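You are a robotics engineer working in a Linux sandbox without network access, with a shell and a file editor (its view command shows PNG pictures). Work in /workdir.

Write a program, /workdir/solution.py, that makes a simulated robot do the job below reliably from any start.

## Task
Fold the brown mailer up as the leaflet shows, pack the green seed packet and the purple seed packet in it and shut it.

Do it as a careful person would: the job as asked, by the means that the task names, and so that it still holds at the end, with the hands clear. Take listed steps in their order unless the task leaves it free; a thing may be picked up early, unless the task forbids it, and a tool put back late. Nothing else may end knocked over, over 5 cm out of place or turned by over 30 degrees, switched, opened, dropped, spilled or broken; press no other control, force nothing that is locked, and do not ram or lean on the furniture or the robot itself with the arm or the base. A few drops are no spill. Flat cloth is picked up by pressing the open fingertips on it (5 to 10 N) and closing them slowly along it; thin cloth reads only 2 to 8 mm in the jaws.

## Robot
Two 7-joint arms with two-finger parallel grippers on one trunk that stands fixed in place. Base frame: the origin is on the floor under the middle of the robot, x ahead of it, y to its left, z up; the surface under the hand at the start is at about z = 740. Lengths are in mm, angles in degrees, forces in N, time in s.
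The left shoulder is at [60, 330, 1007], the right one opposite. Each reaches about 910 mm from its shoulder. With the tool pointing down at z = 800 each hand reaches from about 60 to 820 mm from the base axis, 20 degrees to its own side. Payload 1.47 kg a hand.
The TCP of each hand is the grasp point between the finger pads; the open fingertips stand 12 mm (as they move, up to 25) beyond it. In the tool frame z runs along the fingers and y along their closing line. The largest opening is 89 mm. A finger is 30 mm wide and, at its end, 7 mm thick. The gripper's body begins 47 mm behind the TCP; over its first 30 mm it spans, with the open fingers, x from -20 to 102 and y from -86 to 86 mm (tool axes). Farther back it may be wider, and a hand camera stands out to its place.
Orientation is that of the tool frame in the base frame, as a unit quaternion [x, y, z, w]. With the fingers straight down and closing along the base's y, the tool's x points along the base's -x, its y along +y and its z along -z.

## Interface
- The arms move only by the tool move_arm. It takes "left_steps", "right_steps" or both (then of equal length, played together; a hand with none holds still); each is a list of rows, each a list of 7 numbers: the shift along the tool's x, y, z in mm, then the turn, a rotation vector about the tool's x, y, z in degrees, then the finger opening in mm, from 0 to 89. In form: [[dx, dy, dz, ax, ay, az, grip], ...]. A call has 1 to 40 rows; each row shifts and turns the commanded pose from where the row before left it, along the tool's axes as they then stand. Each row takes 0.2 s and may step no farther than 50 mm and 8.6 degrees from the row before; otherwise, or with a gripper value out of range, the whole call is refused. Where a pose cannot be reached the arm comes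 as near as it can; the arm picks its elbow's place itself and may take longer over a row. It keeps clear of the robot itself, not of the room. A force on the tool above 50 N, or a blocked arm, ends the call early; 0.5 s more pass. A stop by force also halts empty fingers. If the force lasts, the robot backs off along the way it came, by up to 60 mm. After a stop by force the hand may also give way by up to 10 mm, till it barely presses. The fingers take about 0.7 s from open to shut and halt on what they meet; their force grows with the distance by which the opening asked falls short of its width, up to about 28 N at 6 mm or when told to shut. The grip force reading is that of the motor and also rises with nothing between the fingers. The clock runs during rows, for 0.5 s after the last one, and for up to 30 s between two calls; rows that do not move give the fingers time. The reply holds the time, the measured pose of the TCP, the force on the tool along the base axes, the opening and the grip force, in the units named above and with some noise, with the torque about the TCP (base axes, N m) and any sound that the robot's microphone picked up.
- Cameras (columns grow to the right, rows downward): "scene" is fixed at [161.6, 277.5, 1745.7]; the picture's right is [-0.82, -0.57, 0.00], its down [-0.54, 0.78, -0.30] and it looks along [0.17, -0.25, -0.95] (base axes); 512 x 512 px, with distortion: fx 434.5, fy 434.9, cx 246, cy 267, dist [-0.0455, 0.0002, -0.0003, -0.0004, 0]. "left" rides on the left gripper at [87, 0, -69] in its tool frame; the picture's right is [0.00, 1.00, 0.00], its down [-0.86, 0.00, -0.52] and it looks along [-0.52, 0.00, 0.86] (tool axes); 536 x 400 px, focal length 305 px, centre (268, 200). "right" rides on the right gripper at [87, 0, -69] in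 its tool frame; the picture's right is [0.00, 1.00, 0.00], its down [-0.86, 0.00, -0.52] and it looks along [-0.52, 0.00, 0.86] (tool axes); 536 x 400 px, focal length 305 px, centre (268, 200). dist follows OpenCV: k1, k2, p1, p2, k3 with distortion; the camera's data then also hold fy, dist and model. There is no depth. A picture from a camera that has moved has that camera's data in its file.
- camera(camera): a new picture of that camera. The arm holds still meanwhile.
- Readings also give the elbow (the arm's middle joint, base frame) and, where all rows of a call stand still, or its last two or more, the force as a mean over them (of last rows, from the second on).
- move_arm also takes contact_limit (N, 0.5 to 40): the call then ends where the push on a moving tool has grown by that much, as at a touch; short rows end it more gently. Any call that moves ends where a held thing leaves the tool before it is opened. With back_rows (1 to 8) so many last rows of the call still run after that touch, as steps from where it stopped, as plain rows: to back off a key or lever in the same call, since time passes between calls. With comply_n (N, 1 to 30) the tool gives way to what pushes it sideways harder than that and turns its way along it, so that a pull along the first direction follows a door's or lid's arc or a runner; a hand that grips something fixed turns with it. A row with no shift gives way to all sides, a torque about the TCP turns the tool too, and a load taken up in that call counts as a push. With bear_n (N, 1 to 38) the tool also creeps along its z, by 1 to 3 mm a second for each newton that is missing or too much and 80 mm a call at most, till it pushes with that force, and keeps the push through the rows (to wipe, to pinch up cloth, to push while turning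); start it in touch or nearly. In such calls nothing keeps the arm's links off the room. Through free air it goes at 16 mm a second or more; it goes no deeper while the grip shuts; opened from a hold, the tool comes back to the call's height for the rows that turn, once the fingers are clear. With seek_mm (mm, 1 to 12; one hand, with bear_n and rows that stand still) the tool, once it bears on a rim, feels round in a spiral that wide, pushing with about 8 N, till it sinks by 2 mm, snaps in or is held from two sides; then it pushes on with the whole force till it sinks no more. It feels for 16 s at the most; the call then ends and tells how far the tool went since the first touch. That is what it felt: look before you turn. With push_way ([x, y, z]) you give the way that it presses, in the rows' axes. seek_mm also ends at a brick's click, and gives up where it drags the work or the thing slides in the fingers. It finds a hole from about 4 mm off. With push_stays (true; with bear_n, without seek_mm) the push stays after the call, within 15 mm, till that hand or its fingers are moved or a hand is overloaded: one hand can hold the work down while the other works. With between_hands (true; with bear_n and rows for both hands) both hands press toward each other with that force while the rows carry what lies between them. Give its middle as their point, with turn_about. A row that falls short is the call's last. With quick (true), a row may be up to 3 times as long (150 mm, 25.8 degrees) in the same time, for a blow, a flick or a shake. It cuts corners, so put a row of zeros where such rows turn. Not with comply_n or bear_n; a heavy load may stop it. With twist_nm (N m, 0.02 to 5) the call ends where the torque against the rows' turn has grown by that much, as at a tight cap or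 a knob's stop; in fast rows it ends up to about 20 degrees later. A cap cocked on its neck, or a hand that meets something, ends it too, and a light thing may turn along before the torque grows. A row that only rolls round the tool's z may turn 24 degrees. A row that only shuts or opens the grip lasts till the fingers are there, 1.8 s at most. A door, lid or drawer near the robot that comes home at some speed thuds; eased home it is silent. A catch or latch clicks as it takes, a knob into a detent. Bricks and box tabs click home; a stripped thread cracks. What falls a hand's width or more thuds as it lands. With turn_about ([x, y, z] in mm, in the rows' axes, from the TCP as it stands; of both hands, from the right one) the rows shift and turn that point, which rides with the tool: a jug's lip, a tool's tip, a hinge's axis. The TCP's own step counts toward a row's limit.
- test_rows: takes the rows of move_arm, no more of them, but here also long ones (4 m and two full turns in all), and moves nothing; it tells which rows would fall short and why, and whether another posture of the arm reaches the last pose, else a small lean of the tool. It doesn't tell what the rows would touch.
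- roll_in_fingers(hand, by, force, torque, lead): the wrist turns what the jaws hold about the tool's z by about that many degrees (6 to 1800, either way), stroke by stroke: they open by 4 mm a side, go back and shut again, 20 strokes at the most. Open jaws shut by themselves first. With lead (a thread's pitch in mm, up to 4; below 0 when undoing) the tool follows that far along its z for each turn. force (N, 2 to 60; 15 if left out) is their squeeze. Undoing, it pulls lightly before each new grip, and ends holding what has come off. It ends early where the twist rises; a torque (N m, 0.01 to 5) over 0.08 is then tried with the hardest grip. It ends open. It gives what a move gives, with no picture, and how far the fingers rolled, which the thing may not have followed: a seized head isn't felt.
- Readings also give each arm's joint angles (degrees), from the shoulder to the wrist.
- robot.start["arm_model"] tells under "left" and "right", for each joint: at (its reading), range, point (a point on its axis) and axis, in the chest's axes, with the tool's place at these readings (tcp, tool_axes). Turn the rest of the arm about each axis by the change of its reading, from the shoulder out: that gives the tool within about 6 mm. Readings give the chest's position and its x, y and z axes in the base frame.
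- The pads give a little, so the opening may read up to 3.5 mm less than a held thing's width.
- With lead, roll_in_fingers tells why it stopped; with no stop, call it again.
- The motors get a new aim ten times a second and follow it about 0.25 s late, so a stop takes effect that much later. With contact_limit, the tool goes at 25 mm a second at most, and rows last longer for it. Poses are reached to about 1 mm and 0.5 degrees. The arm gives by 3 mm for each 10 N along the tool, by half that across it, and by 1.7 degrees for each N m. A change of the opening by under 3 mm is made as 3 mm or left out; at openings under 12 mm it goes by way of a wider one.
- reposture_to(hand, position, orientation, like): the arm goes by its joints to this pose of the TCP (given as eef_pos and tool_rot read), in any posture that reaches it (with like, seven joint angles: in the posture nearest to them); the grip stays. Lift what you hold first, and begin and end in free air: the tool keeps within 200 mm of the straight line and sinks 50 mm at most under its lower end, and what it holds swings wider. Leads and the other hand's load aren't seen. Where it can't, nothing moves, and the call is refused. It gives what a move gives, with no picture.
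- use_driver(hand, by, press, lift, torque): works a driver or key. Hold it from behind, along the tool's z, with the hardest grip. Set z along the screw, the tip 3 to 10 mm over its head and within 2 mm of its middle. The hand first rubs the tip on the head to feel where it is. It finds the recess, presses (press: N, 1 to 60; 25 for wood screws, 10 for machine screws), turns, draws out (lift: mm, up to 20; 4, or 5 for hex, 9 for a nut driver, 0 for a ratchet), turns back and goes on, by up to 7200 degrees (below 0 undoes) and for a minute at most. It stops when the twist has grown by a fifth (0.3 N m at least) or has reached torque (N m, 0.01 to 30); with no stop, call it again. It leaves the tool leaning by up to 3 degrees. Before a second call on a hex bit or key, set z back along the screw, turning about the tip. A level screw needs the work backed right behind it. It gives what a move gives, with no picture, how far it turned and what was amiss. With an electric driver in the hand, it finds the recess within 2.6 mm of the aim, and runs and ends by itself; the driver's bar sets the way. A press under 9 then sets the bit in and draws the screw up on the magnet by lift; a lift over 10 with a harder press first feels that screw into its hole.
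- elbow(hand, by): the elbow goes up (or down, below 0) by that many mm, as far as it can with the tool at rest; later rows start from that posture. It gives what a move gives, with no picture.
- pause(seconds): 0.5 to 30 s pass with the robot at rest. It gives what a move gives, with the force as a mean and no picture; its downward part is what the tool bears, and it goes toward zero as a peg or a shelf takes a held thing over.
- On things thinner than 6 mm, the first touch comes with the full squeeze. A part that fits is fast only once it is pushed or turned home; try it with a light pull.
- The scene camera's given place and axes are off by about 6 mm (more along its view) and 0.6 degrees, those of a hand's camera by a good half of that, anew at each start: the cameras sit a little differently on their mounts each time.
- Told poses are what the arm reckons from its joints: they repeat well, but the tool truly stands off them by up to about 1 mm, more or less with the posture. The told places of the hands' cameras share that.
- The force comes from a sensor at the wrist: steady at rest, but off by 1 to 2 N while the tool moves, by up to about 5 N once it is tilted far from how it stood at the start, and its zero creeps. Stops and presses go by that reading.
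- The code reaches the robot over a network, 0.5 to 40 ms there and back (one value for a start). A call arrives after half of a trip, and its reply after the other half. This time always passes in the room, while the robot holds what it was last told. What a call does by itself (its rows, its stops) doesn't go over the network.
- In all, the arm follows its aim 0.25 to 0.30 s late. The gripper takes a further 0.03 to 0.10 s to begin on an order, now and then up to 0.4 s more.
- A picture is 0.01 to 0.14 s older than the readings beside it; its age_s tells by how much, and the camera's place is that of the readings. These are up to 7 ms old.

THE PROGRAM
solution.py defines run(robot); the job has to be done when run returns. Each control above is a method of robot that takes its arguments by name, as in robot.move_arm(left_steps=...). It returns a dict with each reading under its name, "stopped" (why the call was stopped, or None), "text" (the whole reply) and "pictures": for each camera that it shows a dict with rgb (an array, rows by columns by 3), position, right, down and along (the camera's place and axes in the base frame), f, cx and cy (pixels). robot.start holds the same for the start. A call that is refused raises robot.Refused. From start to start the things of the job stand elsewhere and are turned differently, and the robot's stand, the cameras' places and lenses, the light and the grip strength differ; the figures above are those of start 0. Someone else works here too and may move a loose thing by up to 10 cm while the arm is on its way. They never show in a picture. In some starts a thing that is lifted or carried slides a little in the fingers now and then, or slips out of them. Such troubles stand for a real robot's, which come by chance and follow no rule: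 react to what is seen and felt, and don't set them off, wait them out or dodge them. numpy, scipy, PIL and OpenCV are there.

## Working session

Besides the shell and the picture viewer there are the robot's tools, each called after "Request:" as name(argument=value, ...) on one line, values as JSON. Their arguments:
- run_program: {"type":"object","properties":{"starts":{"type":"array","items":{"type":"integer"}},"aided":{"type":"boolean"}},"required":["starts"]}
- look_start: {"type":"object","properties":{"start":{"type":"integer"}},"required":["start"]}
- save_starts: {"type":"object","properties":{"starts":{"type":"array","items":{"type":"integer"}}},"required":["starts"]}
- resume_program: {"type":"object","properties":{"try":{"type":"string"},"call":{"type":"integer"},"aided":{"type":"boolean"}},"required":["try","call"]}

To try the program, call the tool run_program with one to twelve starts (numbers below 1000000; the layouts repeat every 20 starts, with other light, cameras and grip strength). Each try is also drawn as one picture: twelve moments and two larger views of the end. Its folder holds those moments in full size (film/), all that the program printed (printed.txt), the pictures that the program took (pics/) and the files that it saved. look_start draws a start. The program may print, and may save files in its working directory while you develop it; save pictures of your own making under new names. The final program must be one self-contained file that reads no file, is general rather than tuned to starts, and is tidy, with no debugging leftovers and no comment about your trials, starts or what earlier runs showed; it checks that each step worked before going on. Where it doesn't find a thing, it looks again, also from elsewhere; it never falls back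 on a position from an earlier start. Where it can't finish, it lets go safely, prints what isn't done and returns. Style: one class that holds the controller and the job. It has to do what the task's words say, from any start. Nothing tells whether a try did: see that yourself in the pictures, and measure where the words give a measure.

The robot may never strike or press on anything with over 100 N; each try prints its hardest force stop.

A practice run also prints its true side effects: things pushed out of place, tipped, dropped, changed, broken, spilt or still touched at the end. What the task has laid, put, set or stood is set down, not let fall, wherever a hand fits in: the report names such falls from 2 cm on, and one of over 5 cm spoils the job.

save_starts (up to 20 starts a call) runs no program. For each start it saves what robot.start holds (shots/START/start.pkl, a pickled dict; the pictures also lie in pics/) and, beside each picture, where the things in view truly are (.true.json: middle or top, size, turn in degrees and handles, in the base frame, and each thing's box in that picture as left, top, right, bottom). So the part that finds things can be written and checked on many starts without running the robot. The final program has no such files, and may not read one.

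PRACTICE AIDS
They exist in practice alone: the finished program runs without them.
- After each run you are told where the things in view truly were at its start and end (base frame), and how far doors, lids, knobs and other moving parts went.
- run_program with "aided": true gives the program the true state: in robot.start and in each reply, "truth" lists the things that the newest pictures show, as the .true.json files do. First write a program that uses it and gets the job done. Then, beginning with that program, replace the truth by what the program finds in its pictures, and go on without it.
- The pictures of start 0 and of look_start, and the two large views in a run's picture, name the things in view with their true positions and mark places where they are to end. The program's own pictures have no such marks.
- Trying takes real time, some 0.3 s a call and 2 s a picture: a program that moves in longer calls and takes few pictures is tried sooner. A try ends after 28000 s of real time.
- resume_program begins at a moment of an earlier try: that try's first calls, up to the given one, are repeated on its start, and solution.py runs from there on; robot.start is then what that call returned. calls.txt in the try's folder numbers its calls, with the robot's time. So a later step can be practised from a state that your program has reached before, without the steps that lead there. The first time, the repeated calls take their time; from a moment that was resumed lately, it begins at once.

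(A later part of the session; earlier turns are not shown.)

```bash
cd /workdir && sed -n 1,360p src/e_job.py
```

```text
    # ---------------------------------------------------------------- holding the mailer

    def hover(self, hand, pose):
        """Takes a hand to a mailer-frame pose, and makes sure there that the mailer hasn't moved."""
        confirmed = False
        for _ in range(4):
            place = self.place
            self.travel(hand, self.world(pose))
            if self.duty[OTHER[hand]] or confirmed:
                return
            if not self.glance(hand):
                self.look(hand)
                confirmed = np.abs(self.place - place).max() < 5
            elif np.abs(self.place - place).max() < 5:
                self.place = place
                return
        raise RuntimeError('the mailer does not keep its place')

    def hold(self, hand, pose, push):
        """Presses the mailer down on the table. Returns how much higher than expected it was met."""
        self.hover(hand, moved(pose, 55 * Z))
        self.go(hand, [moved(pose, 15 * Z)], step=20)
        self.tare(hand)
        self.duty[hand] = 'press'
        self.go(hand, [moved(pose, -8 * Z)], step=4, limit=3)
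        self.bear(hand, push)
        return lowest_tip(self.local(self.measured(hand)))[2] - lowest_tip(pose)[2]

    def wall_grip(self, hand):
        return wall_pinch(SIGN[hand], not self.sides_without('side'), self.angles[f'{hand} wing'] > 45)

    def pinch(self, hand):
        """Takes the front wall between the fingers; the other hand then lets go of it."""
        if self.duty[hand] == 'pinch':
            return
        pose = opened(self.wall_grip(hand), 40)
        entry = moved(pose, -30 * cosd(self.angles['front wall']) * X)
        self.hover(hand, moved(entry, -62 * pose[1][:, 2]))
        self.duty[hand] = 'pinch'
        self.ease(hand, [entry], limit=8)
        self.go(hand, [opened(pose, 14)])
        self.tare(hand)
        if not 1.2 < self.set_grip(hand, 0) < 6:
            raise RuntimeError('the fingers missed the front wall')
        self.angles['front wall'] = 90.0
        if self.duty[OTHER[hand]] == 'pinch':
            self.let_go(OTHER[hand])
        self.bear(hand, 8, level=False)

    def let_go(self, hand):
        if self.duty[hand] == 'pinch':
            self.nudge(hand, 2 * Z)
            self.set_grip(hand, 30)
            self.nudge(hand, -67 * self.wall_grip(hand)[1][:, 2], step=20)
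        elif self.duty[hand]:
            self.bear(hand, 5)
            self.nudge(hand, 45 * Z, step=12)
        self.duty[hand] = None

    def bring(self, place):
        """Slides the mailer to a place: by its front wall, or pressed under both hands while flat."""
        hands = self.carriers(place)
        if len(hands) == 1:
            self.pinch(hands[0])
            self.withdraw(OTHER[hands[0]])
            self.nudge(hands[0], 3 * Z)
        else:
            for hand in hands:
                self.hold(hand, slide_hold(SIGN[hand]), 8)
        places = self.place + np.linspace(0, 1, 7)[1:, None] * (place - self.place)
        self.move({hand: [self.world(self.local(self.aim[hand]), p) for p in places] for hand in hands},
                  step=12, sweep=4)
        self.place = place
        for hand in hands:
            if self.duty[hand] == 'press':
                self.let_go(hand)
            elif self.reading[hand + '_width'] < 1.2:
                raise RuntimeError('the front wall slipped out of the fingers')
            else:
                self.bear(hand, 8, level=False)
        self.look(self.idle_hand())

    def drive_home(self, hand, poses, most, seconds):
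        """Drives a fold on until it resists, and holds it there so that the crease sets."""
        for pose in poses:
            self.go(hand, [pose], step=8)
            if np.linalg.norm(self.force(hand)) > most:
                break
        self.call('pause', seconds=min(seconds, 30))

    def check(self, name, least):
        if self.angles[name] < least:
            raise RuntimeError(f'the {name} stands at {self.angles[name]:.0f} degrees only')

    # ---------------------------------------------------------------------------- folding

    def fold_front(self, attempt):
        """A pad bites the front wall's edge and lifts it; the finger then folds it well over."""
        ears = [side + ' front ear' for side in SIGN]
        if attempt:
            self.look('right', ('front wall', 0, 100))
            if self.angles['front wall'] < 50:
                self.angles.update(dict.fromkeys(ears, 0.0))
        hand = self.station('front', SIGN)
        s, holder = SIGN[hand], OTHER[hand]
        height = self.hold(holder, BASE_HOLD, 25) + 0.9
        self.look(hand)
        if abs(height) > 2.5 and not attempt:
            self.table += height
            self.let_go(holder)
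            self.survey()
            raise RuntimeError(f'the table was {height:.0f} mm off the height expected')
        start = self.angles['front wall'] - 15
        if self.is_flat():
            self.travel(hand, self.world(moved(front_bite(s), (-6, 0, 70))))
            if not any(self.lift_edge(hand, bite) for bite in (11, 13, 15)):
                raise RuntimeError('the front wall does not come up')
            start, self.angles['front wall'] = 15, 22.0
            self.look(hand)
        self.travel(hand, self.world(moved(front_push(s, start), (-14, 0, 30))))
        self.go(hand, [moved(front_push(s, start), -8 * X)], step=15)
        self.tare(hand)
        self.go(hand, [front_push(s, a) for a in np.arange(start, 141, 5)], step=8)
        self.drive_home(hand, [front_push(s, a) for a in (145, 149, 153, 157)], 15, 15 + 5 * attempt)
        self.angles.update(dict.fromkeys(ears, -14.0), **{'front wall': 85.0})
        self.go(hand, [front_push(s, a) for a in range(145, 60, -10)], step=12)
        self.nudge(hand, FRONT_RETREAT)
        self.look(hand, ('front wall', 0, 100))
        self.check('front wall', 72)
        self.let_go(holder)

    def lift_edge(self, hand, bite):
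        """True if the edge has stayed on the pad all the way up."""
        pose = moved(front_bite(SIGN[hand]), -6 * X)
        self.go(hand, [moved(pose, 25 * Z), moved(pose, 5 * Z)], step=15)
        self.tare(hand)
        self.nudge(hand, -6 * Z, step=3)
        self.bear(hand, 2.5, level=False)
        self.nudge(hand, 6 * X, step=3)
        for _ in range(10):
            push, _, weight = self.force(hand) * (-1, 1, 1)
            missing = bite - (push - 0.5 * max(0, weight))
            if missing < 0.7:
                break
            self.nudge(hand, (min(2, 0.6 * missing), 0, np.clip(0.2 * (weight - 2), -0.5, 0.5)))
        pose = self.local(self.aim[hand])
        self.go(hand, [edge_raised(pose, a) for a in (12, 24, 36, 48)], step=20)
        lifted = self.force(hand)[0] < -1.2
        self.nudge(hand, (-38, 0, 0), step=10)
        return lifted

    def fold_back(self, attempt):
        """The crease is broken by swinging the base up; then the wall is pushed well over."""
        self.look('right' if attempt else self.idle_hand(), ('back wall', 0, 100), ('front wall', 40, 100))
        hand = self.station('back', SIGN)
        s, holder = SIGN[hand], OTHER[hand]
        self.pinch(hand)
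        self.look(holder)
        if self.angles['back wall'] < 25:
            self.hold(holder, back_hold(-s), 18)
            grasp = moved(self.local(self.aim[hand]), 2 * Z)
            self.go(hand, [base_raised(grasp, a) for a in range(0, 101, 10)], step=15, rest=10)
            self.go(hand, [base_raised(grasp, a) for a in range(90, 29, -10)], step=15)
            self.let_go(holder)
            self.go(hand, [base_raised(grasp, a) for a in (20, 10, 0)], step=10)
            self.angles['back wall'] = 40.0
            self.look(holder, ('back wall', 0, 70))
            self.check('back wall', 25)
        self.hold(holder, side_hold(-s), 25)
        self.let_go(hand)
        self.look(hand)
        start = min(self.angles['back wall'] - 8, 65)
        entry = back_entry(s, start)
        self.travel(hand, self.world(entry[0]))
        self.go(hand, entry[1:])
        self.tare(hand)
        self.go(hand, [back_push(s, a) for a in np.arange(start, 141, 5)], step=15)
        self.drive_home(hand, [back_push(s, a) for a in (145, 149, 153, 157)], 13, 15 + 5 * attempt)
        self.go(hand, back_retreat(s), step=12)
        self.angles.update({'back wall': 85.0, 'left back ear': -7.0, 'right back ear': -7.0})
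        self.look(hand, ('back wall', 20, 100))
        self.check('back wall', 80)
        self.pinch(hand)
        self.let_go(holder)

    def idle_hand(self):
        return min(SIGN, key=lambda hand: (self.duty[hand] is not None, -SIGN[hand] * self.place[1]))

    def take_up(self, step, sides, *folds):
        """Readies a step on one of these sides: the mailer placed, and pinched by the other hand."""
        hand = self.station(step, sides)
        self.pinch(OTHER[hand])
        self.look(hand, *((f'{hand} {name}', low, high) for name, low, high in folds))
        return hand

    def sides_without(self, part):
        return [side for side in SIGN if f'{side} {part}' not in self.done]

    def fold_ears(self, attempt):
        """A fingertip sweeps each ear of one side almost flat against its wall."""
        if attempt:
            self.look(self.idle_hand())
        hand = self.take_up('ears', self.sides_without('ears'), ('front ear', -50, 120), ('back ear', -50, 120))
        self.turn_ears_in(hand)
        self.done.add(f'{hand} ears')

    def turn_ears_in(self, hand):
        s, ears = SIGN[hand], {f'{hand} back ear': 1, f'{hand} front ear': -1}
        for seconds in (6, 20, 30):
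            short = [name for name in ears if self.angles[name] < 85]
            if not short:
                return
            for name in short:
                start = np.clip(self.angles[name] - 25, -60, 30)
                way = [ear_push(s, ears[name], a) for a in (*np.linspace(start, 90, 10), *range(95, 166, 10))]
                self.travel(hand, self.world(ear_entry(s, ears[name], start)))
                self.go(hand, way[:1], step=15)
                self.go(hand, way[1:], step=10)
                self.call('pause', seconds=seconds)
                self.go(hand, way[-2:9:-1] + [moved(way[10], (0, 15 * s, 5)), moved(way[10], (0, 60 * s, 70))], step=15)
                self.angles[name] = 92.0
            self.look(hand, *((name, -50, 120) for name in ears))
        for name in ears:
            self.check(name, 80)

    def fold_side(self, attempt):
        """Stands one side wall up, rolls its inner wall down over the ears and seats the tab."""
        sides = self.sides_without('side')
        folds = [('wall', 0, 94), ('inner wall', 0, 100)] * 2 if attempt else []
        if attempt:
            self.look(self.idle_hand(), *((f'{side} {name}', *span) for side in sides for name, *span in folds))
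        begun = [side for side in sides if self.angles[f'{side} wall'] > 30]
        hand = self.take_up('side', begun or sides, *folds)
        s, wall = SIGN[hand], f'{hand} wall'
        if self.angles[wall] < 30:
            self.look(hand, (f'{hand} front ear', 40, 120), (f'{hand} back ear', 40, 120))
            self.turn_ears_in(hand)
        if self.angles[wall] < LATCHED and len(sides) == 2:
            self.right_back_wall(hand)
        if self.angles[wall] < 30:
            self.stand_side_up(hand)
        if self.angles[wall] < LATCHED:
            self.clicked = False
            self.roll_side_in(hand, 10 + 5 * attempt)
        else:
            astride = opened(side_clamp(s)[0], 30)
            self.travel(hand, self.world(moved(astride, 66 * Z)))
            self.tare(hand)
            self.ease(hand, [astride])
        self.drag_tab_down(hand)
        self.seat_tab(hand)
        if not self.clicked and attempt < 3:
            raise RuntimeError(f'the {hand} tab has not clicked home')
        self.done.add(f'{hand} side')
        held = ['front wall', 'back wall'] + [name for name in NAMES if hand in name and 'wing' not in name]
        self.angles.update(dict.fromkeys(held, 90.0))
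        self.locked.update(held)

    def right_back_wall(self, hand):
        """While the back wall leans back, its ears stand in the way of the rims."""
        way = back_righting(SIGN[hand])
        self.travel(hand, self.world(way[0]))
        self.go(hand, way[1:], step=15, rest=25)
        self.go(hand, way[-2::-1], step=20)
        self.angles['back wall'] = 85.0

    def stand_side_up(self, hand):
        """The holding hand tips the mailer, so that the other can get under its side."""
        s, holder, wall = SIGN[hand], OTHER[hand], f'{hand} wall'
        sweep, grasp = side_sweep(s), self.local(self.aim[holder])
        self.travel(hand, self.world(moved(sweep[0], 60 * Z)))
        self.move({hand: [self.world(sweep[0])], holder: [self.world(tipped(grasp, s))]}, step=15, sweep=3)
        self.go(hand, sweep[1:2], step=10)
        self.move({hand: [self.world(sweep[2])], holder: [self.world(grasp)]}, sweep=3)
        self.bear(holder, 12, level=False)
        self.go(hand, sweep[3:5], step=10)
        self.ease(hand, sweep[5:], limit=15, rest=15)
        self.go(hand, sweep[-2:5:-1] + [side_pose(s, 130, 100, 45, 0), side_pose(s, 170, 130, 45, 0)], step=15)
        self.angles.update({wall: 50.0, f'{hand} rim': 35.0, f'{hand} inner wall': 5.0})
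        self.look(hand, (wall, 0, 90), (f'{hand} inner wall', 0, 70))
        self.check(wall, 30)

    def roll_side_in(self, hand, seconds):
        """The rim's crease is set first: it then presses the tab into its slot as that comes over it."""
        s = SIGN[hand]
        catch = side_catch(s)
        self.travel(hand, self.world(moved(catch[0], (0, 10 * s, 55))))
        self.go(hand, catch[:1], step=15)
        self.tare(hand)
        self.ease(hand, catch[1:], limit=15)
        self.drive_home(hand, rim_crease(s), 10, seconds)
        self.angles.update({f'{hand} wall': 52.0, f'{hand} rim': 56.0, f'{hand} inner wall': 30.0})
        for _ in range(3):
            for pose in side_roll(s):
                self.go(hand, [pose], limit=20, sweep=4)
                if np.linalg.norm(self.force(hand)) > 12 or self.reading[hand + '_width'] > pose[2] + 8:
                    break
            else:
                return
            self.set_grip(hand, min(89, self.reading[hand + '_width'] + 10))
        raise RuntimeError(f'the {hand} side jams')

    def drag_tab_down(self, hand):
        """Clamped against the ears, the inner wall has its tab over the slot; the pads drag it in."""
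        wall = f'{hand} wall'
        if self.set_grip(hand, 0) > 20:
            raise RuntimeError(f'the {hand} inner wall does not lie against the ears')
        self.go(hand, side_clamp(SIGN[hand]), sweep=2, rest=1)
        top = self.measured(hand)[0][2]
        for _ in range(12):
            push = self.force(hand)
            if top - self.measured(hand)[0][2] > 3 or np.linalg.norm(push) > 40:
                break
            self.nudge(hand, 0.1 * push * (1, 1, 0) - np.clip(0.25 * (42 - push[2]), 1, 3) * Z)
        self.move({hand: [opened(self.measured(hand), 0)]})
        self.set_grip(hand, 25)
        self.nudge(hand, 66 * Z, step=20)
        self.angles.update({f'{hand} {part}': 90.0 for part in ('wall', 'rim', 'inner wall', 'front ear', 'back ear')})
        self.look(hand, (wall, 30, 94))
        if self.angles[wall] < LATCHED:
            self.angles.update({f'{hand} rim': 56.0, f'{hand} inner wall': 60.0})
            raise RuntimeError(f'the {hand} side springs open again')
        self.angles[wall] = 90.0

    def seat_tab(self, hand):
        """Presses on the rim, so that the tab goes all the way home."""
        self.travel(hand, *map(self.world, over_rim(SIGN[hand])))
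        self.nudge(hand, -27 * Z, step=8)
        self.tare(hand)
        self.bear(hand, 22, level=False)
        if not self.clicked:
            self.bear(hand, 34, level=False)
        self.nudge(hand, 40 * Z, step=15)
        self.angles['back wall'] = 90.0
        self.look(hand, (f'{hand} wall', 30, 94))
        self.check(f'{hand} wall', LATCHED)

    # ---------------------------------------------------------------------------- packing

    def seek_packet(self, colour):
        """Looks over the table, from several places, for a packet that isn't where it was."""
        self.packets.pop(colour, None)
        patches = []
        for hand, y, x in (('right', -150, 440), ('left', 250, 440), ('right', -300, 520), ('right', 30, 360)):
            self.withdraw(OTHER[hand])
            views = self.overview({hand: y}, x)
            self.note_packets(views)
            if colour in self.packets:
                return
            patches += [patch for view in views for patch in self.find_patches(view, colour)]
        if not patches:
            raise RuntimeError(f'the {colour} packet is not in sight')
        self.settle(colour, max(patches, key=lambda patch: patch[1].prod())[0])

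    def look_down(self, spot):
        """A picture of a spot near the mailer from as straight above as an arm gets."""
        hand = min(SIGN, key=lambda h: np.linalg.norm(spot[:2] - self.arms[h]['point'][0][:2]))
        target = vec(*spot[:2], self.table)
        homeward = unit((self.arms[hand]['point'][0] - target) * (1, 1, 0))
```

```bash
cd /workdir && sed -n 360,720p src/e_job.py
```

```text
        homeward = unit((self.arms[hand]['point'][0] - target) * (1, 1, 0))
        poses = [looking(target + 340 * Z + aside * homeward, target, azimuth, 89)
                 for aside in (0, 60, 120) for azimuth in (0, 45, -45, 90, -90)]
        self.withdraw(OTHER[hand])
        self.travel(hand, *(pose for pose, spare in zip(poses, self.spare(hand, poses)) if spare > 15))
        self.glance(hand)
        return self.snap(hand)

    def settle(self, colour, spot):
        """Drags a packet until it lies flat; in the box, in the middle and clear of where the flap will come."""
        for tries in range(6):
            view = self.look_down(spot)
            self.packets.pop(colour, None)
            patches, flat = self.find_patches(view, colour), self.find_packet(view, colour)
            if not patches:
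                break
            spot, size = (flat[0][1], PACKET[:2]) if flat else max(patches, key=lambda patch: patch[1].prod())
            (u, v), sides = self.in_mailer(*spot[:2]), turn(Z, spot[2] - self.place[2]).T[:2]
            inside, forward = abs(u) < 50 and abs(v) < 76, size @ np.abs(sides @ X) / 2 - u > 45
            if flat and not (inside and (forward or abs(v) > 12) and tries < 4):
                self.packets[colour] = spot
                return
            hand, way = view['hand'], vec(12 * forward, -v, 0) if inside else vec(u, v, 0)
            if size[1] < 36:
                way = 30 * sides[1] * np.sign(sides[1] @ way)
            if inside:
                hand = self.station('drag', ['left' if v > 0 else 'right'])
                self.withdraw(hand)
                self.hold(OTHER[hand], rim_hold(-SIGN[hand], False), 20)
            lead = 3 if flat else np.clip(size[1] / 2 - 8, 3, 20)  # pressed at its raised edge, it comes level
            self.drag(hand, vec(u, v, 0) + lead * unit(way), np.clip(np.linalg.norm(way), 10, 30) * unit(way))
            self.let_go(OTHER[hand])
        raise RuntimeError(f'the {colour} packet does not lie as it should')

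    def drag(self, hand, point, shift):
        """Shut fingers come down on what lies over a point of the mailer frame, and draw it along."""
        azimuths = SIGN[hand] * vec(150, 130, 180, 110, 210, 240, 60, 300, 0)
        poses = [self.world(dragging(point + 66 * Z, azimuth)) for azimuth in azimuths]
        self.travel(hand, *(moved(pose, 35 * Z) for pose, room in zip(poses, self.clearances(hand, poses))
                            if (room[:3] > (0, 5, 12)).all()))
        if not self.nudge(hand, -90 * Z, step=10, limit=3):
            self.nudge(hand, -1.5 * Z)
            self.nudge(hand, shift, step=5)
        self.nudge(hand, (self.table + 130 - self.aim[hand][0][2]) * Z, step=20)

    def grips_for(self, colour, hands):
        """(hand, pose) of the grips on a packet that the arms can make, the roomiest first."""
        x, y, yaw = self.packets[colour]
        grips = []
        for hand, way in ((hand, yaw + half) for hand in hands for half in (0, 180)):
            pose = packet_grip(x, y, way, self.floor_at(x, y), 76)
            spare = self.spare(hand, [pose, moved(pose, 70 * Z)]).min()
            skin = box_points(hand_boxes(pose))
            room = min((skin[:, 2] - self.table - map_value(self.heights, skin)).min(), 0)
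            room += min(box_distances(hand_boxes(pose), mailer_points(self.shape())).min() - 10, 0) * 10
            if spare > 5:
                far = np.linalg.norm(pose[0] - self.arms[hand]['point'][0])
                grips.append((room + min(spare, 30) - far / 10, hand, pose))
        return [grip[1:] for grip in sorted(grips, key=lambda grip: -grip[0])]

    def pick(self, colour, hands):
        """Lifts a packet a little with one of these hands, and returns that hand."""
        for height in (70, 110, 55, 150):
            if colour not in self.packets:
                self.seek_packet(colour)
            grips = self.grips_for(colour, hands)
            if not grips:
                raise RuntimeError(f'the {colour} packet is out of reach')
            hand, pose = grips[0]
            self.travel(hand, *(moved(pose, (height + more) * Z) for more in (0, 40)))
            found = self.find_packet(self.snap(hand), colour)
            if not found:
                del self.packets[colour]
                continue
            x, y, yaw = self.packets[colour] = found[0][1]
            aimed = bearing(pose[1][:, 0])
            grip = packet_grip(x, y, aimed + wrap(2 * (yaw - aimed)) / 2, self.floor_at(x, y), 76)
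            if np.linalg.norm(grip[0] - pose[0]) < 20:
                break
        else:
            raise RuntimeError(f'the {colour} packet does not keep its place')
        self.move({hand: [moved(grip, 30 * Z)]}, step=20)
        if not self.move({hand: [grip]}, limit=6):
            raise RuntimeError(f'the fingers met something at the {colour} packet')
        self.load[hand] = colour
        if abs(self.set_grip(hand, 44) - PACKET[1]) > 5:
            raise RuntimeError(f'the fingers missed the {colour} packet')
        self.seated = self.seat_in_hand(hand)
        self.move({hand: [moved(self.aim[hand], 28 * Z)]}, step=10)
        return hand

    def seat_in_hand(self, hand):
        """How far toward the camera and downward from the fingertips the held packet appears."""
        view, (position, axes, _) = self.snap(hand), self.measured(hand)
        level = axes @ turn(Y, 15)
        middle = position + reach(PACKET[1]) * axes[:, 2] - 2 * level[:, 2]
        patches = self.blobs(view, self.load[hand])
        if not patches or self.reading[hand + '_width'] < PACKET[1] - 6:
            raise RuntimeError('the packet is no longer in the fingers')
        outline = max(patches, key=cv2.contourArea)
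        last_row = outline[..., 1].min() + 85  # the far end is often lost in glare

        def score(v):
            return self.packet_overlap(view, outline, middle + level @ v[:3], level @ turn(Y, v[3]), last_row)

        first = self.climb(score, np.zeros(4), (5, 2, 4, 3))[0]
        return self.climb(score, first, (-3, 1, 3, 3))[0][[0, 2]]

    def slid(self, hand):
        """How far the held packet has slid that way since it was taken, if it has at all."""
        change = self.seat_in_hand(hand) - self.seated
        return change * (np.abs(change) > 3)

    def set_down(self, hand, grip, sunk):
        """Lowers the held packet toward a base-frame grip and lets it go. False if it rests too high."""
        if self.move({hand: [moved(grip, (10 + max(0, sunk)) * Z)]}, limit=4):
            self.move({hand: [moved(grip, -5 * Z)]}, step=3, limit=4)
        if self.measured(hand)[0][2] > grip[0][2] + 15 + max(0, sunk):
            self.move({hand: [moved(self.aim[hand], 12 * Z)]})
            return False
        self.set_grip(hand, 62)
        self.load[hand] = None
        self.move({hand: [moved(self.aim[hand], 75 * Z)]}, step=20)
        return True

    def parking(self, hand, colour, room, place):
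        """Poses over free spots for a packet, the best first; room maps the distance from what must stay clear."""
        taken = self.with_packets(self.heights) > 0
        room = np.minimum.reduce([room, distance_to(taken), distance_to(~self.support) + 10,
                                  distance_to(map_of(mailer_points(self.shape())))])
        shoulder = self.arms[hand]['point'][0][:2]
        spots = MAP_POINTS[::3, ::3][room[::3, ::3] > 60]
        spots = spots[np.linalg.norm(spots - shoulder, axis=1) < 620]
        worth = np.minimum(np.linalg.norm(spots - place[:2], axis=1), 380) \
            - 0.3 * np.linalg.norm(spots - self.packets[colour][:2], axis=1)
        grips = [packet_grip(*spot, bearing(spot - shoulder) + aside, self.table + 6, 44)
                 for spot in spots[np.argsort(-worth)][:90:3] for aside in (0, 45, -45, 90, -90)]
        return [moved(grip, 22 * Z) for grip, gaps in zip(grips, grips and self.clearances(hand, grips))
                if (gaps > (0, -np.inf, UNREACHABLE, 0)).all()]

    def park(self, colour, room, place):
        """Moves a packet out of the way of the mailer, which is to go to a place."""
        hands = [hand for hand in SIGN if self.parking(hand, colour, room, place)]
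        if not hands:
            self.shunned.append(place)
            raise RuntimeError(f'there is no free spot for the {colour} packet')
        if all(next(self.clearances(hand, [grip]))[0] < 8 for hand, grip in self.grips_for(colour, hands)):
            self.station('make way', ['left'], colour)
            return
        hand = self.pick(colour, hands)
        self.travel(hand, *self.parking(hand, colour, room, place)[:20])
        self.set_down(hand, moved(self.aim[hand], -28 * Z), 10)
        self.packets[colour] = vec(*self.aim[hand][0][:2], bearing(self.aim[hand][1][:, 0]))
        self.note_packets([self.snap(hand)])

    def pack(self, attempt):
        """Lays the next packet in the middle of the box, the second on the first."""
        colour = next(c for c in COLOURS if c not in self.packed)
        if attempt:
            self.look(self.idle_hand())
        if colour not in self.packets:
            self.seek_packet(colour)
        if not self.in_box(*self.packets[colour][:2]):
            hands = sorted({hand for hand, _ in self.grips_for(colour, SIGN)},
                           key=lambda h: -SIGN[h] * (self.packets[colour][1] - self.place[1]))
            hand = self.station('pack', hands[:1] or ['right'], colour)
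            for h in SIGN:
                self.let_go(h)
            self.look(OTHER[hand])
            self.pick(colour, [hand])
            self.glance(OTHER[hand])
            self.withdraw(OTHER[hand])
            self.travel(hand, *(self.world(packet_grip(0, 165 * SIGN[hand], 180, z, 44)) for z in (28, 75)))
            self.lay_in(hand)
        self.settle(colour, self.place)
        if not self.in_box(*self.packets[colour][:2]):
            raise RuntimeError(f'the {colour} packet is not in the box')
        self.packed.append(colour)

    def lay_in(self, hand):
        """Sets the held packet down in the box, a little nearer to its back than to its front."""
        for offset in (2.5, 2.5, -1, 5):
            along, sunk = self.slid(hand)
            self.travel(hand, self.world(packet_grip(along - 12, 0, 180, 82 + max(0, sunk), 44)))
            place = self.place
            if self.glance(hand) and apart(self.place, place) > 15:
                continue
            along, sunk = self.slid(hand)
            grip = self.world(packet_grip(offset + along, 0, 180, self.floor_at(*self.place[:2]) - self.table, 44))
            self.move({hand: [moved(grip, (self.aim[hand][0][2] - grip[0][2]) * Z)]})
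            if self.set_down(hand, grip, sunk):
                return
        raise RuntimeError('the packet does not go in')

    # --------------------------------------------------------------------------- shutting

    def turn_wing_in(self, hand):
        s, name = SIGN[hand], f'{hand} wing'
        for seconds in (5, 20, 30):
            if self.angles[name] >= 89:
                return
            start = np.clip(self.angles[name] - 25, 0, 45)
            way = [wing_push(s, a, self.angles['lid']) for a in (*np.linspace(start, 90, 8), *range(95, 166, 10))]
            entry = moved(way[0], 14 * X)
            self.travel(hand, self.world(moved(entry, (0, 40 * s, 10))))
            self.go(hand, [entry] + way, step=10)
            self.call('pause', seconds=seconds)
            self.go(hand, way[-2:7:-1] + [moved(way[8], (0, 15 * s, 5)), moved(way[8], (0, 70 * s, 45))], step=15)
            self.angles[name] = 93.0
            self.look(hand, ('lid', -30, 30), (name, 0, 120))
        self.check(name, 86)

    def fold_wing(self, attempt):
        """Folds the first wing; its side is then free for a hand that holds the box by the rim."""
        if attempt:
            self.look(self.idle_hand())
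        hand = self.take_up('wing', [OTHER[self.station('lid', SIGN)]], ('wing', 0, 120))
        self.turn_wing_in(hand)
        self.done.add(f'{hand} wing')

    def shut(self, attempt):
        """Folds the other wing, creases the flap, tucks it in and presses the lid home."""
        hand = self.sides_without('wing')[0]
        s, holder = SIGN[hand], OTHER[hand]
        tucked = attempt and self.is_tucked(hand)
        if self.angles['lid'] < 10:
            self.station('lid', [hand])
        self.hold(holder, rim_hold(-s), 22)
        self.let_go(hand)
        self.look(hand)
        if tucked:
            self.travel(hand, self.world(moved(lid_press(s, 70, 80, 0), 25 * Z)))
        else:
            if self.angles['lid'] > 10:
                self.raise_lid(hand)
            self.turn_wing_in(hand)
            if self.angles['flap'] < 55:
                self.crease_flap(hand)
            self.tip_lid(hand)
            self.tuck(hand)
        self.press_lid(hand)
        self.let_go(holder)
        if not self.is_tucked(hand):
            raise RuntimeError('the lid springs open again')

    def is_tucked(self, hand):
        self.look(hand, *[('lid', -50, 94), ('flap', 0, 110)] * 2)
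        return self.angles['lid'] > TUCKED and self.angles['flap'] > TUCKED

    def raise_lid(self, hand):
        """Pushes a half-shut lid back until it stays upright, so that all can be done again."""
        way = [lid_lift(lid, self.angles['flap']) for lid in np.linspace(self.angles['lid'], -50, 10)]
        self.travel(hand, self.world(moved(way[0], (-15, 0, 60))))
        self.ease(hand, [moved(way[0], -15 * X)], limit=8)
        self.go(hand, way, step=15, rest=10)
        self.go(hand, way[-2:2:-1] + [moved(way[3], (-25, 0, 50))], step=15)
        self.angles['lid'] = 0.0
        self.look(hand, *[('lid', -50, 40), ('flap', 0, 100)] * 2, (f'{hand} wing', 45, 120))

    def crease_flap(self, hand):
        """Pinches the flap and lays the lid back under it."""
        s, lid = SIGN[hand], self.angles['lid']
        tilt = min(lid + self.angles['flap'], 20)
        pose = flap_pinch(s, lid, tilt, 56)
        self.travel(hand, self.world(moved(pose, -50 * pose[1][:, 2])))
        self.ease(hand, [pose], limit=8)
        if not 1.2 < self.set_grip(hand, 0) < 6:
            raise RuntimeError('the fingers missed the flap')
        self.go(hand, [flap_pinch(s, lid + k * (-90 - lid), tilt + k * (30 - tilt)) for k in np.linspace(0, 1, 11)],
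                step=12, rest=15)
        self.go(hand, [flap_pinch(s, a, 28) for a in range(-80, -39, 10)], step=15)
        if self.reading[hand + '_width'] < 1.2:
            raise RuntimeError('the flap slipped out of the fingers')
        self.set_grip(hand, 30)
        self.move({hand: [moved(self.aim[hand], -50 * self.aim[hand][1][:, 2])]})
        self.angles.update({'lid': -42.0, 'flap': 66.0})

    def tip_lid(self, hand):
        """Pushes the lid far enough forward that it stays leaning over the box."""
        start = max(self.angles['lid'] - 5, -47)
        entry = moved(lid_push(start), 14 * X)
        self.travel(hand, *(self.world(moved(entry, shift)) for shift in (70 * Z, 90 * SIGN[hand] * Y)))
        self.go(hand, [entry], step=20)
        self.go(hand, [lid_push(a) for a in np.linspace(start, 70, 10)], step=15, rest=5)
        self.go(hand, [lid_push(a) for a in range(60, 11, -12)] + [moved(lid_push(12), (10, 0, 50))], step=15)
        self.angles['lid'] = 29.0
        self.look(hand, ('lid', -30, 60), ('flap', 0, 100))
        self.check('lid', 18)
        self.check('flap', 40)

    def tuck(self, hand):
        """Guides the flap in behind the front wall while the lid comes down."""
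        s, lid, flap = SIGN[hand], self.angles['lid'], self.angles['flap']
        entry = tuck_grip(s, lid, flap, np.interp(lid + flap, (90, 150), (-20, 10)), slack=16)
        self.travel(hand, self.world(moved(entry, 45 * Z)))
        self.ease(hand, [entry], limit=8)
        self.ease(hand, tuck_way(s, lid), step=5, sweep=4)
        self.ease(hand, lid_way(s), step=5, sweep=4)

    def press_lid(self, hand):
        """The height at which the finger comes to rest tells whether the lid is flush."""
        home = lid_press(SIGN[hand], 93, 80, 0)
        for limit in (6, 9):
            self.go(hand, [home], step=3, limit=limit)
            gap = self.local(self.measured(hand))[0][2] - home[0][2]
            if gap < 6:
                break
        self.nudge(hand, 60 * Z, step=15)
        self.angles.update({'lid': 90.0, 'flap': 90.0})
        if gap >= 6:
            raise RuntimeError('the lid does not go home')

    # ---------------------------------------------------------------------------- the job

    def steps(self):
        return [('find the mailer', lambda attempt: self.survey()),
                ('fold the front wall up', self.fold_front),
                ('fold the back wall up', self.fold_back),
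                ('turn the first two ears in', self.fold_ears),
                ('turn the other two ears in', self.fold_ears),
                ('fold the first side', self.fold_side),
                ('fold the second side', self.fold_side),
                ('pack the green packet', self.pack),
                ('pack the purple packet', self.pack),
                ('fold the first wing', self.fold_wing),
                ('shut the lid', self.shut)]

    def perform(self, title, step):
        """Tries a step several times, each try from a fresh look. True once it has worked."""
        for attempt in range(5):
            try:
                step(attempt)
                self.shunned = []
                return True
            except self.troubles as trouble:
                print(f'{title}: {trouble}')
                self.back_off()
        return False

    def run(self):
        left = self.steps()
        while left and self.perform(*left[0]):
            left.pop(0)
        for hand in SIGN:
            with suppress(*self.troubles):
                self.withdraw(hand)
        print('Not done: ' + ', '.join(title for title, _ in left) if left else 'The mailer is packed and shut.')


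def run(robot):
    Packer(robot).run()
```

```bash
cd /workdir && cat src/d2_finding.py
```

```text
    def glance(self, hand, *folds):
        """Measures the mailer from where the hand stands; folds are (name, low, high) to search.

        False, with nothing changed, if the picture doesn't bear the result out.
        """
        view = self.snap(hand)
        place, angles = self.place, dict(self.angles)
        for moved_away in (False, True):
            if moved_away:
                self.search([view], place, (120, 120, 48))
            self.fit([view], (14, 7))
            unscanned = self.place, dict(self.angles)
            for name, low, high in folds:
                self.scan(view, name, low, high)
            results = [(self.fit([view]), self.place, self.angles)]
            if folds:
                self.place, self.angles = unscanned
                results.append((self.fit([view]) - 0.12, self.place, self.angles))
            quality, self.place, self.angles = max(results, key=lambda result: result[0])
            if quality > 0.55:
                if any(self.duty.values()) and apart(self.place, place) > 25:
                    raise RuntimeError('the mailer is not where the hand holds it')
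                self.note_packets([view])
                return True
            self.place, self.angles = place, dict(angles)
        return False

    def look(self, hand, *folds):
        """Measures the mailer from above, trying other places if need be."""
        s = SIGN[hand]
        eyes = [(-15, 110 * s, 330), (-100, 130 * s, 330), (-15, 200 * s, 320), (-150, 40 * s, 360), (90, 160 * s, 350)]
        if not self.duty[OTHER[hand]]:
            self.withdraw(OTHER[hand])
        for first in range(3):
            poses = [self.world(looking(vec(*eye), (0, 35 * s, 20), azimuth * s))
                     for eye in eyes[first:] + eyes[:first] for azimuth in (90, 50, 0, -45)]
            self.travel(hand, *(pose for pose, spare in zip(poses, self.spare(hand, poses)) if spare > 15))
            if self.glance(hand, *folds) or (first and self.glance(hand, *self.loose_folds(), *folds)):
                return
        raise RuntimeError('the mailer is not seen as it should be')

    def loose_folds(self):
        """(name, low, high) of each fold that is bent and that nothing holds at its angle."""
        return [(name, self.angles[name] - 30, min(self.angles[name] + 30, 110)) for name in NAMES
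                if abs(self.angles[name]) > 10 and name not in self.locked]

    def overview(self, sides, x=440):
        """Pictures of the table from high up, each hand at the given y."""
        views = []
        for hand, y in sides.items():
            eye = vec(x, y, self.table + 450)
            self.travel(hand, *(looking(eye, eye - Z, azimuth, 89) for azimuth in (0, 30, -30)))
            views.append(self.snap(hand))
            self.set_grip(hand, 0)
            views.append(self.snap(hand))
        return views

    def survey(self):
        """Finds the flat blank, calibrates both cameras on it, and maps the table."""
        views = []
        self.place = None
        for hand in SIGN:
            self.straighten(hand, self.home(hand))
        for left, right, x in ((270, -150, 440), (80, -330, 520), (450, 20, 520)):
            views += self.overview({'right': right, 'left': left} if right < 0 else {'left': left, 'right': right}, x)
            self.search(views[::2], vec(450, 50, 0), (280, 460, 180))
            if self.fit(views[::2], (14, 12, 9, 6, 4), calibrate=True) > 0.6:
                break
            self.place, self.mount = None, {hand: np.zeros(6) for hand in SIGN}
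        else:
            raise RuntimeError('no flat mailer in sight')
        self.angles = dict.fromkeys(NAMES, 0.0)
        for hand in SIGN:
            self.withdraw(OTHER[hand])
            shoulder, middle = self.arms[hand]['point'][0], self.world((vec(60, 0, 330), np.eye(3), 0))[0]
            away = (middle - shoulder) * (1, 1, 0)
            eye = middle - max(0, np.linalg.norm(away) - 560) * unit(away)
            for way in (-1, 1):
                self.travel(hand, *(looking(eye, eye - Z, bearing(away) + way * a) for a in (70, 50, 30)))
                views.append(self.snap(hand))
        self.balance(views)
        if self.fit(views, (12, 9, 6, 4, 3), calibrate=True) < 0.75:
            self.mount = {hand: np.zeros(6) for hand in SIGN}
            raise RuntimeError('the pictures of the blank do not agree')
        self.blocked[:] = True
        self.note_packets(views)
        self.map_table(views)

    def balance(self, views):
        """Takes each camera's colour cast out, by the colour of the card."""
        points = carried(self.shape(), FACE_PANEL, FACE_POINT)
        for hand in SIGN:
            colours = []
            for view in (v for v in views if v['hand'] == hand):
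                pixels = self.project(view, points)
                pixels = np.round(pixels[sample(view['card'], pixels) > 0.99]).astype(int)
                colours += list(view['rgb'][pixels[:, 1], pixels[:, 0]])
            if len(colours) > 50:
                self.white[hand] = vec(175, 145, 103) / np.median(colours, axis=0)
        for view in views:
            self.develop(view)

    def map_table(self, views):
        """Marks as blocked all that no view shows to be bare table, mailer or packet."""
        floor = np.dstack([MAP_POINTS, np.full(self.blocked.shape, self.table)])
        bare = np.any([sample(view['table'], self.project(view, floor)) > 0.9 for view in views], axis=0)
        bare = cv2.morphologyEx(np.uint8(bare), cv2.MORPH_OPEN, np.ones((2, 2), np.uint8)) > 0
        own = distance_to(map_of(np.vstack([mailer_points(self.shape())]
                                           + [packet_points(p) for p in self.packets.values()]))) < 13
        free = cv2.morphologyEx(np.uint8(bare | own), cv2.MORPH_CLOSE, np.ones((5, 5), np.uint8))
        parts = cv2.connectedComponents(free)[1]
        free = parts == map_value(parts, self.place)
        outline = cv2.convexHull(cv2.findNonZero(np.uint8(free & bare)))
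        top = cv2.fillConvexPoly(np.zeros(free.shape, np.uint8), outline, 1)
        # Between the robot and the table's front edge there is neither table nor obstacle.
        front = np.where(top.any(0), top.argmax(0), len(top))
        front = np.minimum(front, np.median(front[front < len(top)]) + 4)
        self.support = distance_to(top == 0) > 8
        self.blocked = ~free & (np.arange(len(top))[:, None] > front + 1)
        self.heights = self.height_map(0)

    def height_map(self, margin):
        """How high the hands must keep: things near free table count as low, those further in as tall."""
        inside = distance_to(distance_to(self.blocked) > margin)
        return np.where(inside > 0, np.clip(1.4 * inside, 100, 260), -2.0)

    def loose_packets(self):
        return [colour for colour in self.packets if colour not in self.packed and colour not in self.load.values()]

    def with_packets(self, heights, margin=5):
        loose = [packet_points(self.packets[colour]) for colour in self.loose_packets()]
        if not loose:
            return heights
        return np.maximum(heights, np.where(distance_to(map_of(np.vstack(loose))) <= margin, PACKET[2], -2))

    def packet_overlap(self, view, outline, middle, axes, last_row=1000):
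        """Intersection over union of a blob's outline and a packet's, as the view would show it."""
        hull = cv2.convexHull(np.float32(self.project(view, middle + (CORNERS * PACKET / 2) @ axes.T)))
        window = cv2.convexHull(np.float32(grid((-1000, 1500), (-1000, last_row))))
        (area, hull), (blob_area, outline) = (cv2.intersectConvexConvex(window, part) for part in (hull, outline))
        shared = cv2.intersectConvexConvex(hull, outline)[0] if area and blob_area else 0
        return shared / (area + blob_area - shared + 1e-9)

    @staticmethod
    def blobs(view, colour):
        """Convex outlines of the patches of a colour."""
        mask = cv2.morphologyEx(np.uint8(view[colour]), cv2.MORPH_OPEN, np.ones((2, 2), np.uint8))
        mask = cv2.morphologyEx(mask, cv2.MORPH_CLOSE, np.ones((7, 7), np.uint8))
        hulls = map(cv2.convexHull, cv2.findContours(mask, cv2.RETR_EXTERNAL, cv2.CHAIN_APPROX_SIMPLE)[0])
        return [np.float32(hull) for hull in hulls if cv2.contourArea(hull) > 600]

    @staticmethod
    def climb(score, start, step):
        """The values near start with the best score, and that score."""
        simplex = start + np.vstack([np.zeros(len(start)), np.diag(step)])
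        best = minimize(lambda v: -score(v), start, method='Nelder-Mead',
                        options=dict(initial_simplex=simplex, xatol=0.2, fatol=1e-3))
        return best.x, -best.fun

    def in_mailer(self, x, y):
        return (turn(Z, -self.place[2]) @ vec(x - self.place[0], y - self.place[1], 0))[:2]

    def in_box(self, x, y):
        return bool(np.all(np.abs(self.in_mailer(x, y)) < (49, 72)))

    def floor_at(self, x, y):
        """The height of what a packet lies on there."""
        return self.table + self.in_box(x, y) * (CARD + PACKET[2] * len(self.packed))

    def find_packet(self, view, colour):
        """(match, place) for each packet of a colour that a view shows lying flat, the best first."""
        found = []
        for outline in self.blobs(view, colour):
            corners = outline.reshape(-1, 2)
            middle = corners.mean(0)
            x, y = self.place[:2]
            for _ in range(2):
                z = self.floor_at(x, y) + PACKET[2] / 2
                x, y, _ = self.on_level(view, middle, z)
            ring = middle + (corners - middle) * 1.25
            if sum(sample(view[key], ring) for key in ('table', 'card')).mean() < 0.5 and not self.in_box(x, y):
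                continue

            def score(v):
                return self.packet_overlap(view, outline, vec(v[0], v[1], z), turn(Z, v[2]))

            start = max((vec(x, y, yaw) for yaw in range(0, 180, 20)), key=score)
            if score(start) > 0.4:
                place, match = self.climb(score, start, (6, 6, 10))
                if match > (0.7 if self.in_box(x, y) else 0.84):
                    found.append((match, place))
        return sorted(found, key=lambda f: -f[0])

    def find_patches(self, view, colour):
        """(place, size) of each patch of a colour over the free table that may be a packet, however it lies."""
        found = []
        for outline in self.blobs(view, colour):
            corners = self.on_level(view, outline.reshape(-1, 2), self.table + 35)
            (x, y), size, yaw = cv2.minAreaRect(np.float32(corners[:, :2]))
            if 40 < max(size) < 115 and map_value(self.support & ~self.blocked, vec(x, y)):
                found.append((vec(x, y, yaw + 90 * (size[0] < size[1])), vec(max(size), min(size))))
        return found

    def note_packets(self, views):
        """Keeps the places of the loose packets up to date."""
        for colour in COLOURS:
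            if colour not in self.packed and colour not in self.load.values():
                found = [f for view in views for f in self.find_packet(view, colour)]
                if found:
                    self.packets[colour] = max(found, key=lambda f: f[0])[1]

    # --------------------------------------------------------------------------- planning

    def postures(self, hand, poses, places):
        """For mailer-frame poses at each place: the degrees to spare, and the arm's links in that frame."""
        turns, origins = turn(Z, places[:, 2])[:, None], places * (1, 1, 0) + self.table * Z
        positions = spread(np.array([p[0] for p in poses]), places) + self.table * Z
        joints, spare = self.solve(hand, positions.reshape(-1, 3),
                                   (turns @ np.array([p[1] for p in poses])).reshape(-1, 3, 3))
        spare = spare.reshape(len(places), -1).min(1)
        spare[np.ptp(joints[:, 6].reshape(len(places), -1), axis=1) > 150] = -1
        links = self.links(hand, joints).reshape(len(places), len(poses), -1, 3)
        return spare, (links - origins[:, None, None]) @ turns

    def workable(self, hand, strokes, places, least):
        """Those places at which the arms can make the strokes, with so many degrees and mm to spare."""
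        for poses, hold in strokes:
            if not len(places):
                break
            spare, links = self.postures(hand, poses, places)
            if hold:
                other_spare, other_links = self.postures(OTHER[hand], [hold], places)
                rooms = [arm_room(hand_boxes(pose), links[:, k], hand_boxes(hold), other_links[:, 0]) - 10
                         for k, pose in enumerate(poses)]
                spare = np.min([spare, other_spare, *rooms], axis=0)
            places = places[spare > least]
        return places

    def is_flat(self):
        return self.angles['front wall'] < 45

    def carriers(self, place):
        """The hands that can take the mailer to a place: both while it is flat, else one, or none."""
        places = self.place + np.linspace(0, 1, 4)[:, None] * (place - self.place)
        if self.is_flat():
            return list(SIGN) * (len(self.workable('left', [([slide_hold(1)], slide_hold(-1))], places, 3)) == 4)
        for hand in sorted(SIGN, key=lambda h: (self.duty[h] != 'pinch', self.angles[f'{h} wing'] > 45,
                                                -SIGN[h] * place[1])):
            poses = [self.local(self.world(self.wall_grip(hand), p)) for p in places]
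            if self.postures(hand, poses, self.place[None])[0][0] > 8:
                return [hand]
        return []

    def best_place(self, step, side, heights, least, wanted):
        """(place, points swept) for the nearest place with room and reach for a step, or None."""
        strokes, feet = needs(step, SIGN[side])
        body = np.maximum(mailer_points(folded(self.angles))[::3], (-np.inf, -np.inf, 0))
        cloud = underside(np.vstack([body] + [box_points(hand_boxes(pose))
                                              for poses, hold in strokes for pose in poses + [hold] if pose]))
        places = np.vstack([self.place, WORK_PLACES])
        places = places[map_value(self.support, spread(np.c_[feet, np.zeros(len(feet))], places)).all(1)]
        for place in self.shunned:
            places = places[apart(places, place) > 45]
        if wanted:
            room = distance_to(map_of(packet_points(self.packets[wanted])))
            places = places[map_value(room, spread(body, places)).min(1) > 65]
        for points in (cloud[::41], cloud[::7], cloud):
            places = places[(points[:, 2] + 1 > map_value(heights, spread(points, places))).all(1)]
        for batch in np.array_split(places[np.argsort(apart(places, self.place))], len(places) // 60 + 1):
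            for place in self.workable(side, strokes, batch, least):
                # On its way the flat blank may turn less than the hands do.
                shares = np.linspace(0, 1, 6)[:, None]
                shares = np.vstack([shares * (1, 1, 1), shares * (0.9, 0.9, 0.6 if self.is_flat() else 1)])
                passed = spread(body, self.place + shares * (place - self.place))
                crossed = (passed[..., 2] < map_value(heights, passed)).sum(1)
                if apart(place, self.place) == 0 or (crossed.max() <= crossed[0] and self.carriers(place)):
                    return place, np.vstack([*passed, spread(cloud, place)[0]])
        return None

    def plan(self, step, sides, wanted):
        """(hand, place, map of the distance from what is swept, packets in the way) for a step."""
        for spare_packets, margin, least in ((True, 10, 15), (True, 8, 9), (False, 10, 12), (False, 3, 6)):
            heights = self.height_map(margin)
            if spare_packets:
                heights = self.with_packets(heights, margin + 3)
            plans = {side: self.best_place(step, side, heights, least, wanted) for side in sides}
            plans = {side: plan for side, plan in plans.items() if plan}
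            if plans:
                side = min(plans, key=lambda s: apart(plans[s][0], self.place) + 60 * (self.duty[s] == 'pinch'))
                place, swept = plans[side]
                room = distance_to(map_of(swept[swept[:, 2] < PACKET[2] + 8]))
                return side, place, room, [colour for colour in self.loose_packets() if not spare_packets
                                           and map_value(room, packet_points(self.packets[colour])).min() < 16]
        raise RuntimeError('there is no room on the table for this step')

    def station(self, step, sides, wanted=None):
        """Puts the mailer where one of these hands can do a step, and returns that hand.

        Packets that leave no such place are moved out of the way first. Around a wanted packet
        there is room left for a hand.
        """
        for _ in range(4):
            side, place, room, in_way = self.plan(step, sides, wanted)
            if not in_way:
                break
            self.park(in_way[0], room, place)
        else:
            raise RuntimeError('the packets stay in the way')
        for _ in range(8):
            if apart(self.place, place) < 12 or not self.carriers(place):
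                break
            self.bring(place)
        if apart(self.place, place) > 20:
            raise RuntimeError('the mailer does not follow the hands')
        return side
```

```bash
cd /workdir && ls runs/087_start322 runs/087_start322/pics | head -40; sed -n 70,110p runs/087_start322/calls.txt; cat runs/087_start322/printed.txt
```

```text
runs/087_start322:
calls.txt
film
film.png
pics
printed.txt
solution.py

runs/087_start322/pics:
000_left.json
000_left.png
000_right.json
000_right.png
000_scene.json
000_scene.png
009_right.json
009_right.png
012_right.json
012_right.png
017_left.json
017_left.png
020_left.json
020_left.png
028_left.json
028_left.png
033_left.json
033_left.png
040_right.json
040_right.png
046_right.json
046_right.png
051_left.json
051_left.png
081_left.json
081_left.png
086_left.json
086_left.png
099_right.json
099_right.png
124_right.json
70 99.8 s pause
71 99.8 s camera
72 100.9 s move_arm
73 102.6 s move_arm
74 103.4 s move_arm
75 104.1 s move_arm
76 104.9 s move_arm
77 105.6 s move_arm
78 106.3 s move_arm
79 106.5 s test_rows
80 111.3 s move_arm
81 112.3 s pause
82 112.3 s camera
83 112.5 s test_rows
84 117.3 s move_arm
85 118.8 s reposture_to
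86 120.5 s move_arm
87 121.5 s move_arm
88 122.4 s move_arm
89 123.2 s move_arm
90 123.9 s move_arm
91 124.6 s move_arm
92 125.4 s move_arm
93 126.3 s move_arm
94 126.4 s test_rows
95 128.7 s move_arm
96 128.7 s test_rows
97 130.6 s move_arm
98 130.8 s test_rows
99 134.1 s move_arm
100 134.2 s test_rows
101 141.0 s move_arm
102 142.0 s pause
103 142.0 s camera
104 143.0 s test_rows
105 146.5 s move_arm
106 147.5 s pause
107 147.5 s camera
108 148.5 s move_arm
109 150.2 s move_arm
110 151.0 s move_arm
fold the front wall up: stopped in row 1 (left hand): the force on the tool passed its limit at 50 N (the readings are from after the stop); the commanded pose is now the measured one
The mailer is packed and shut.
```

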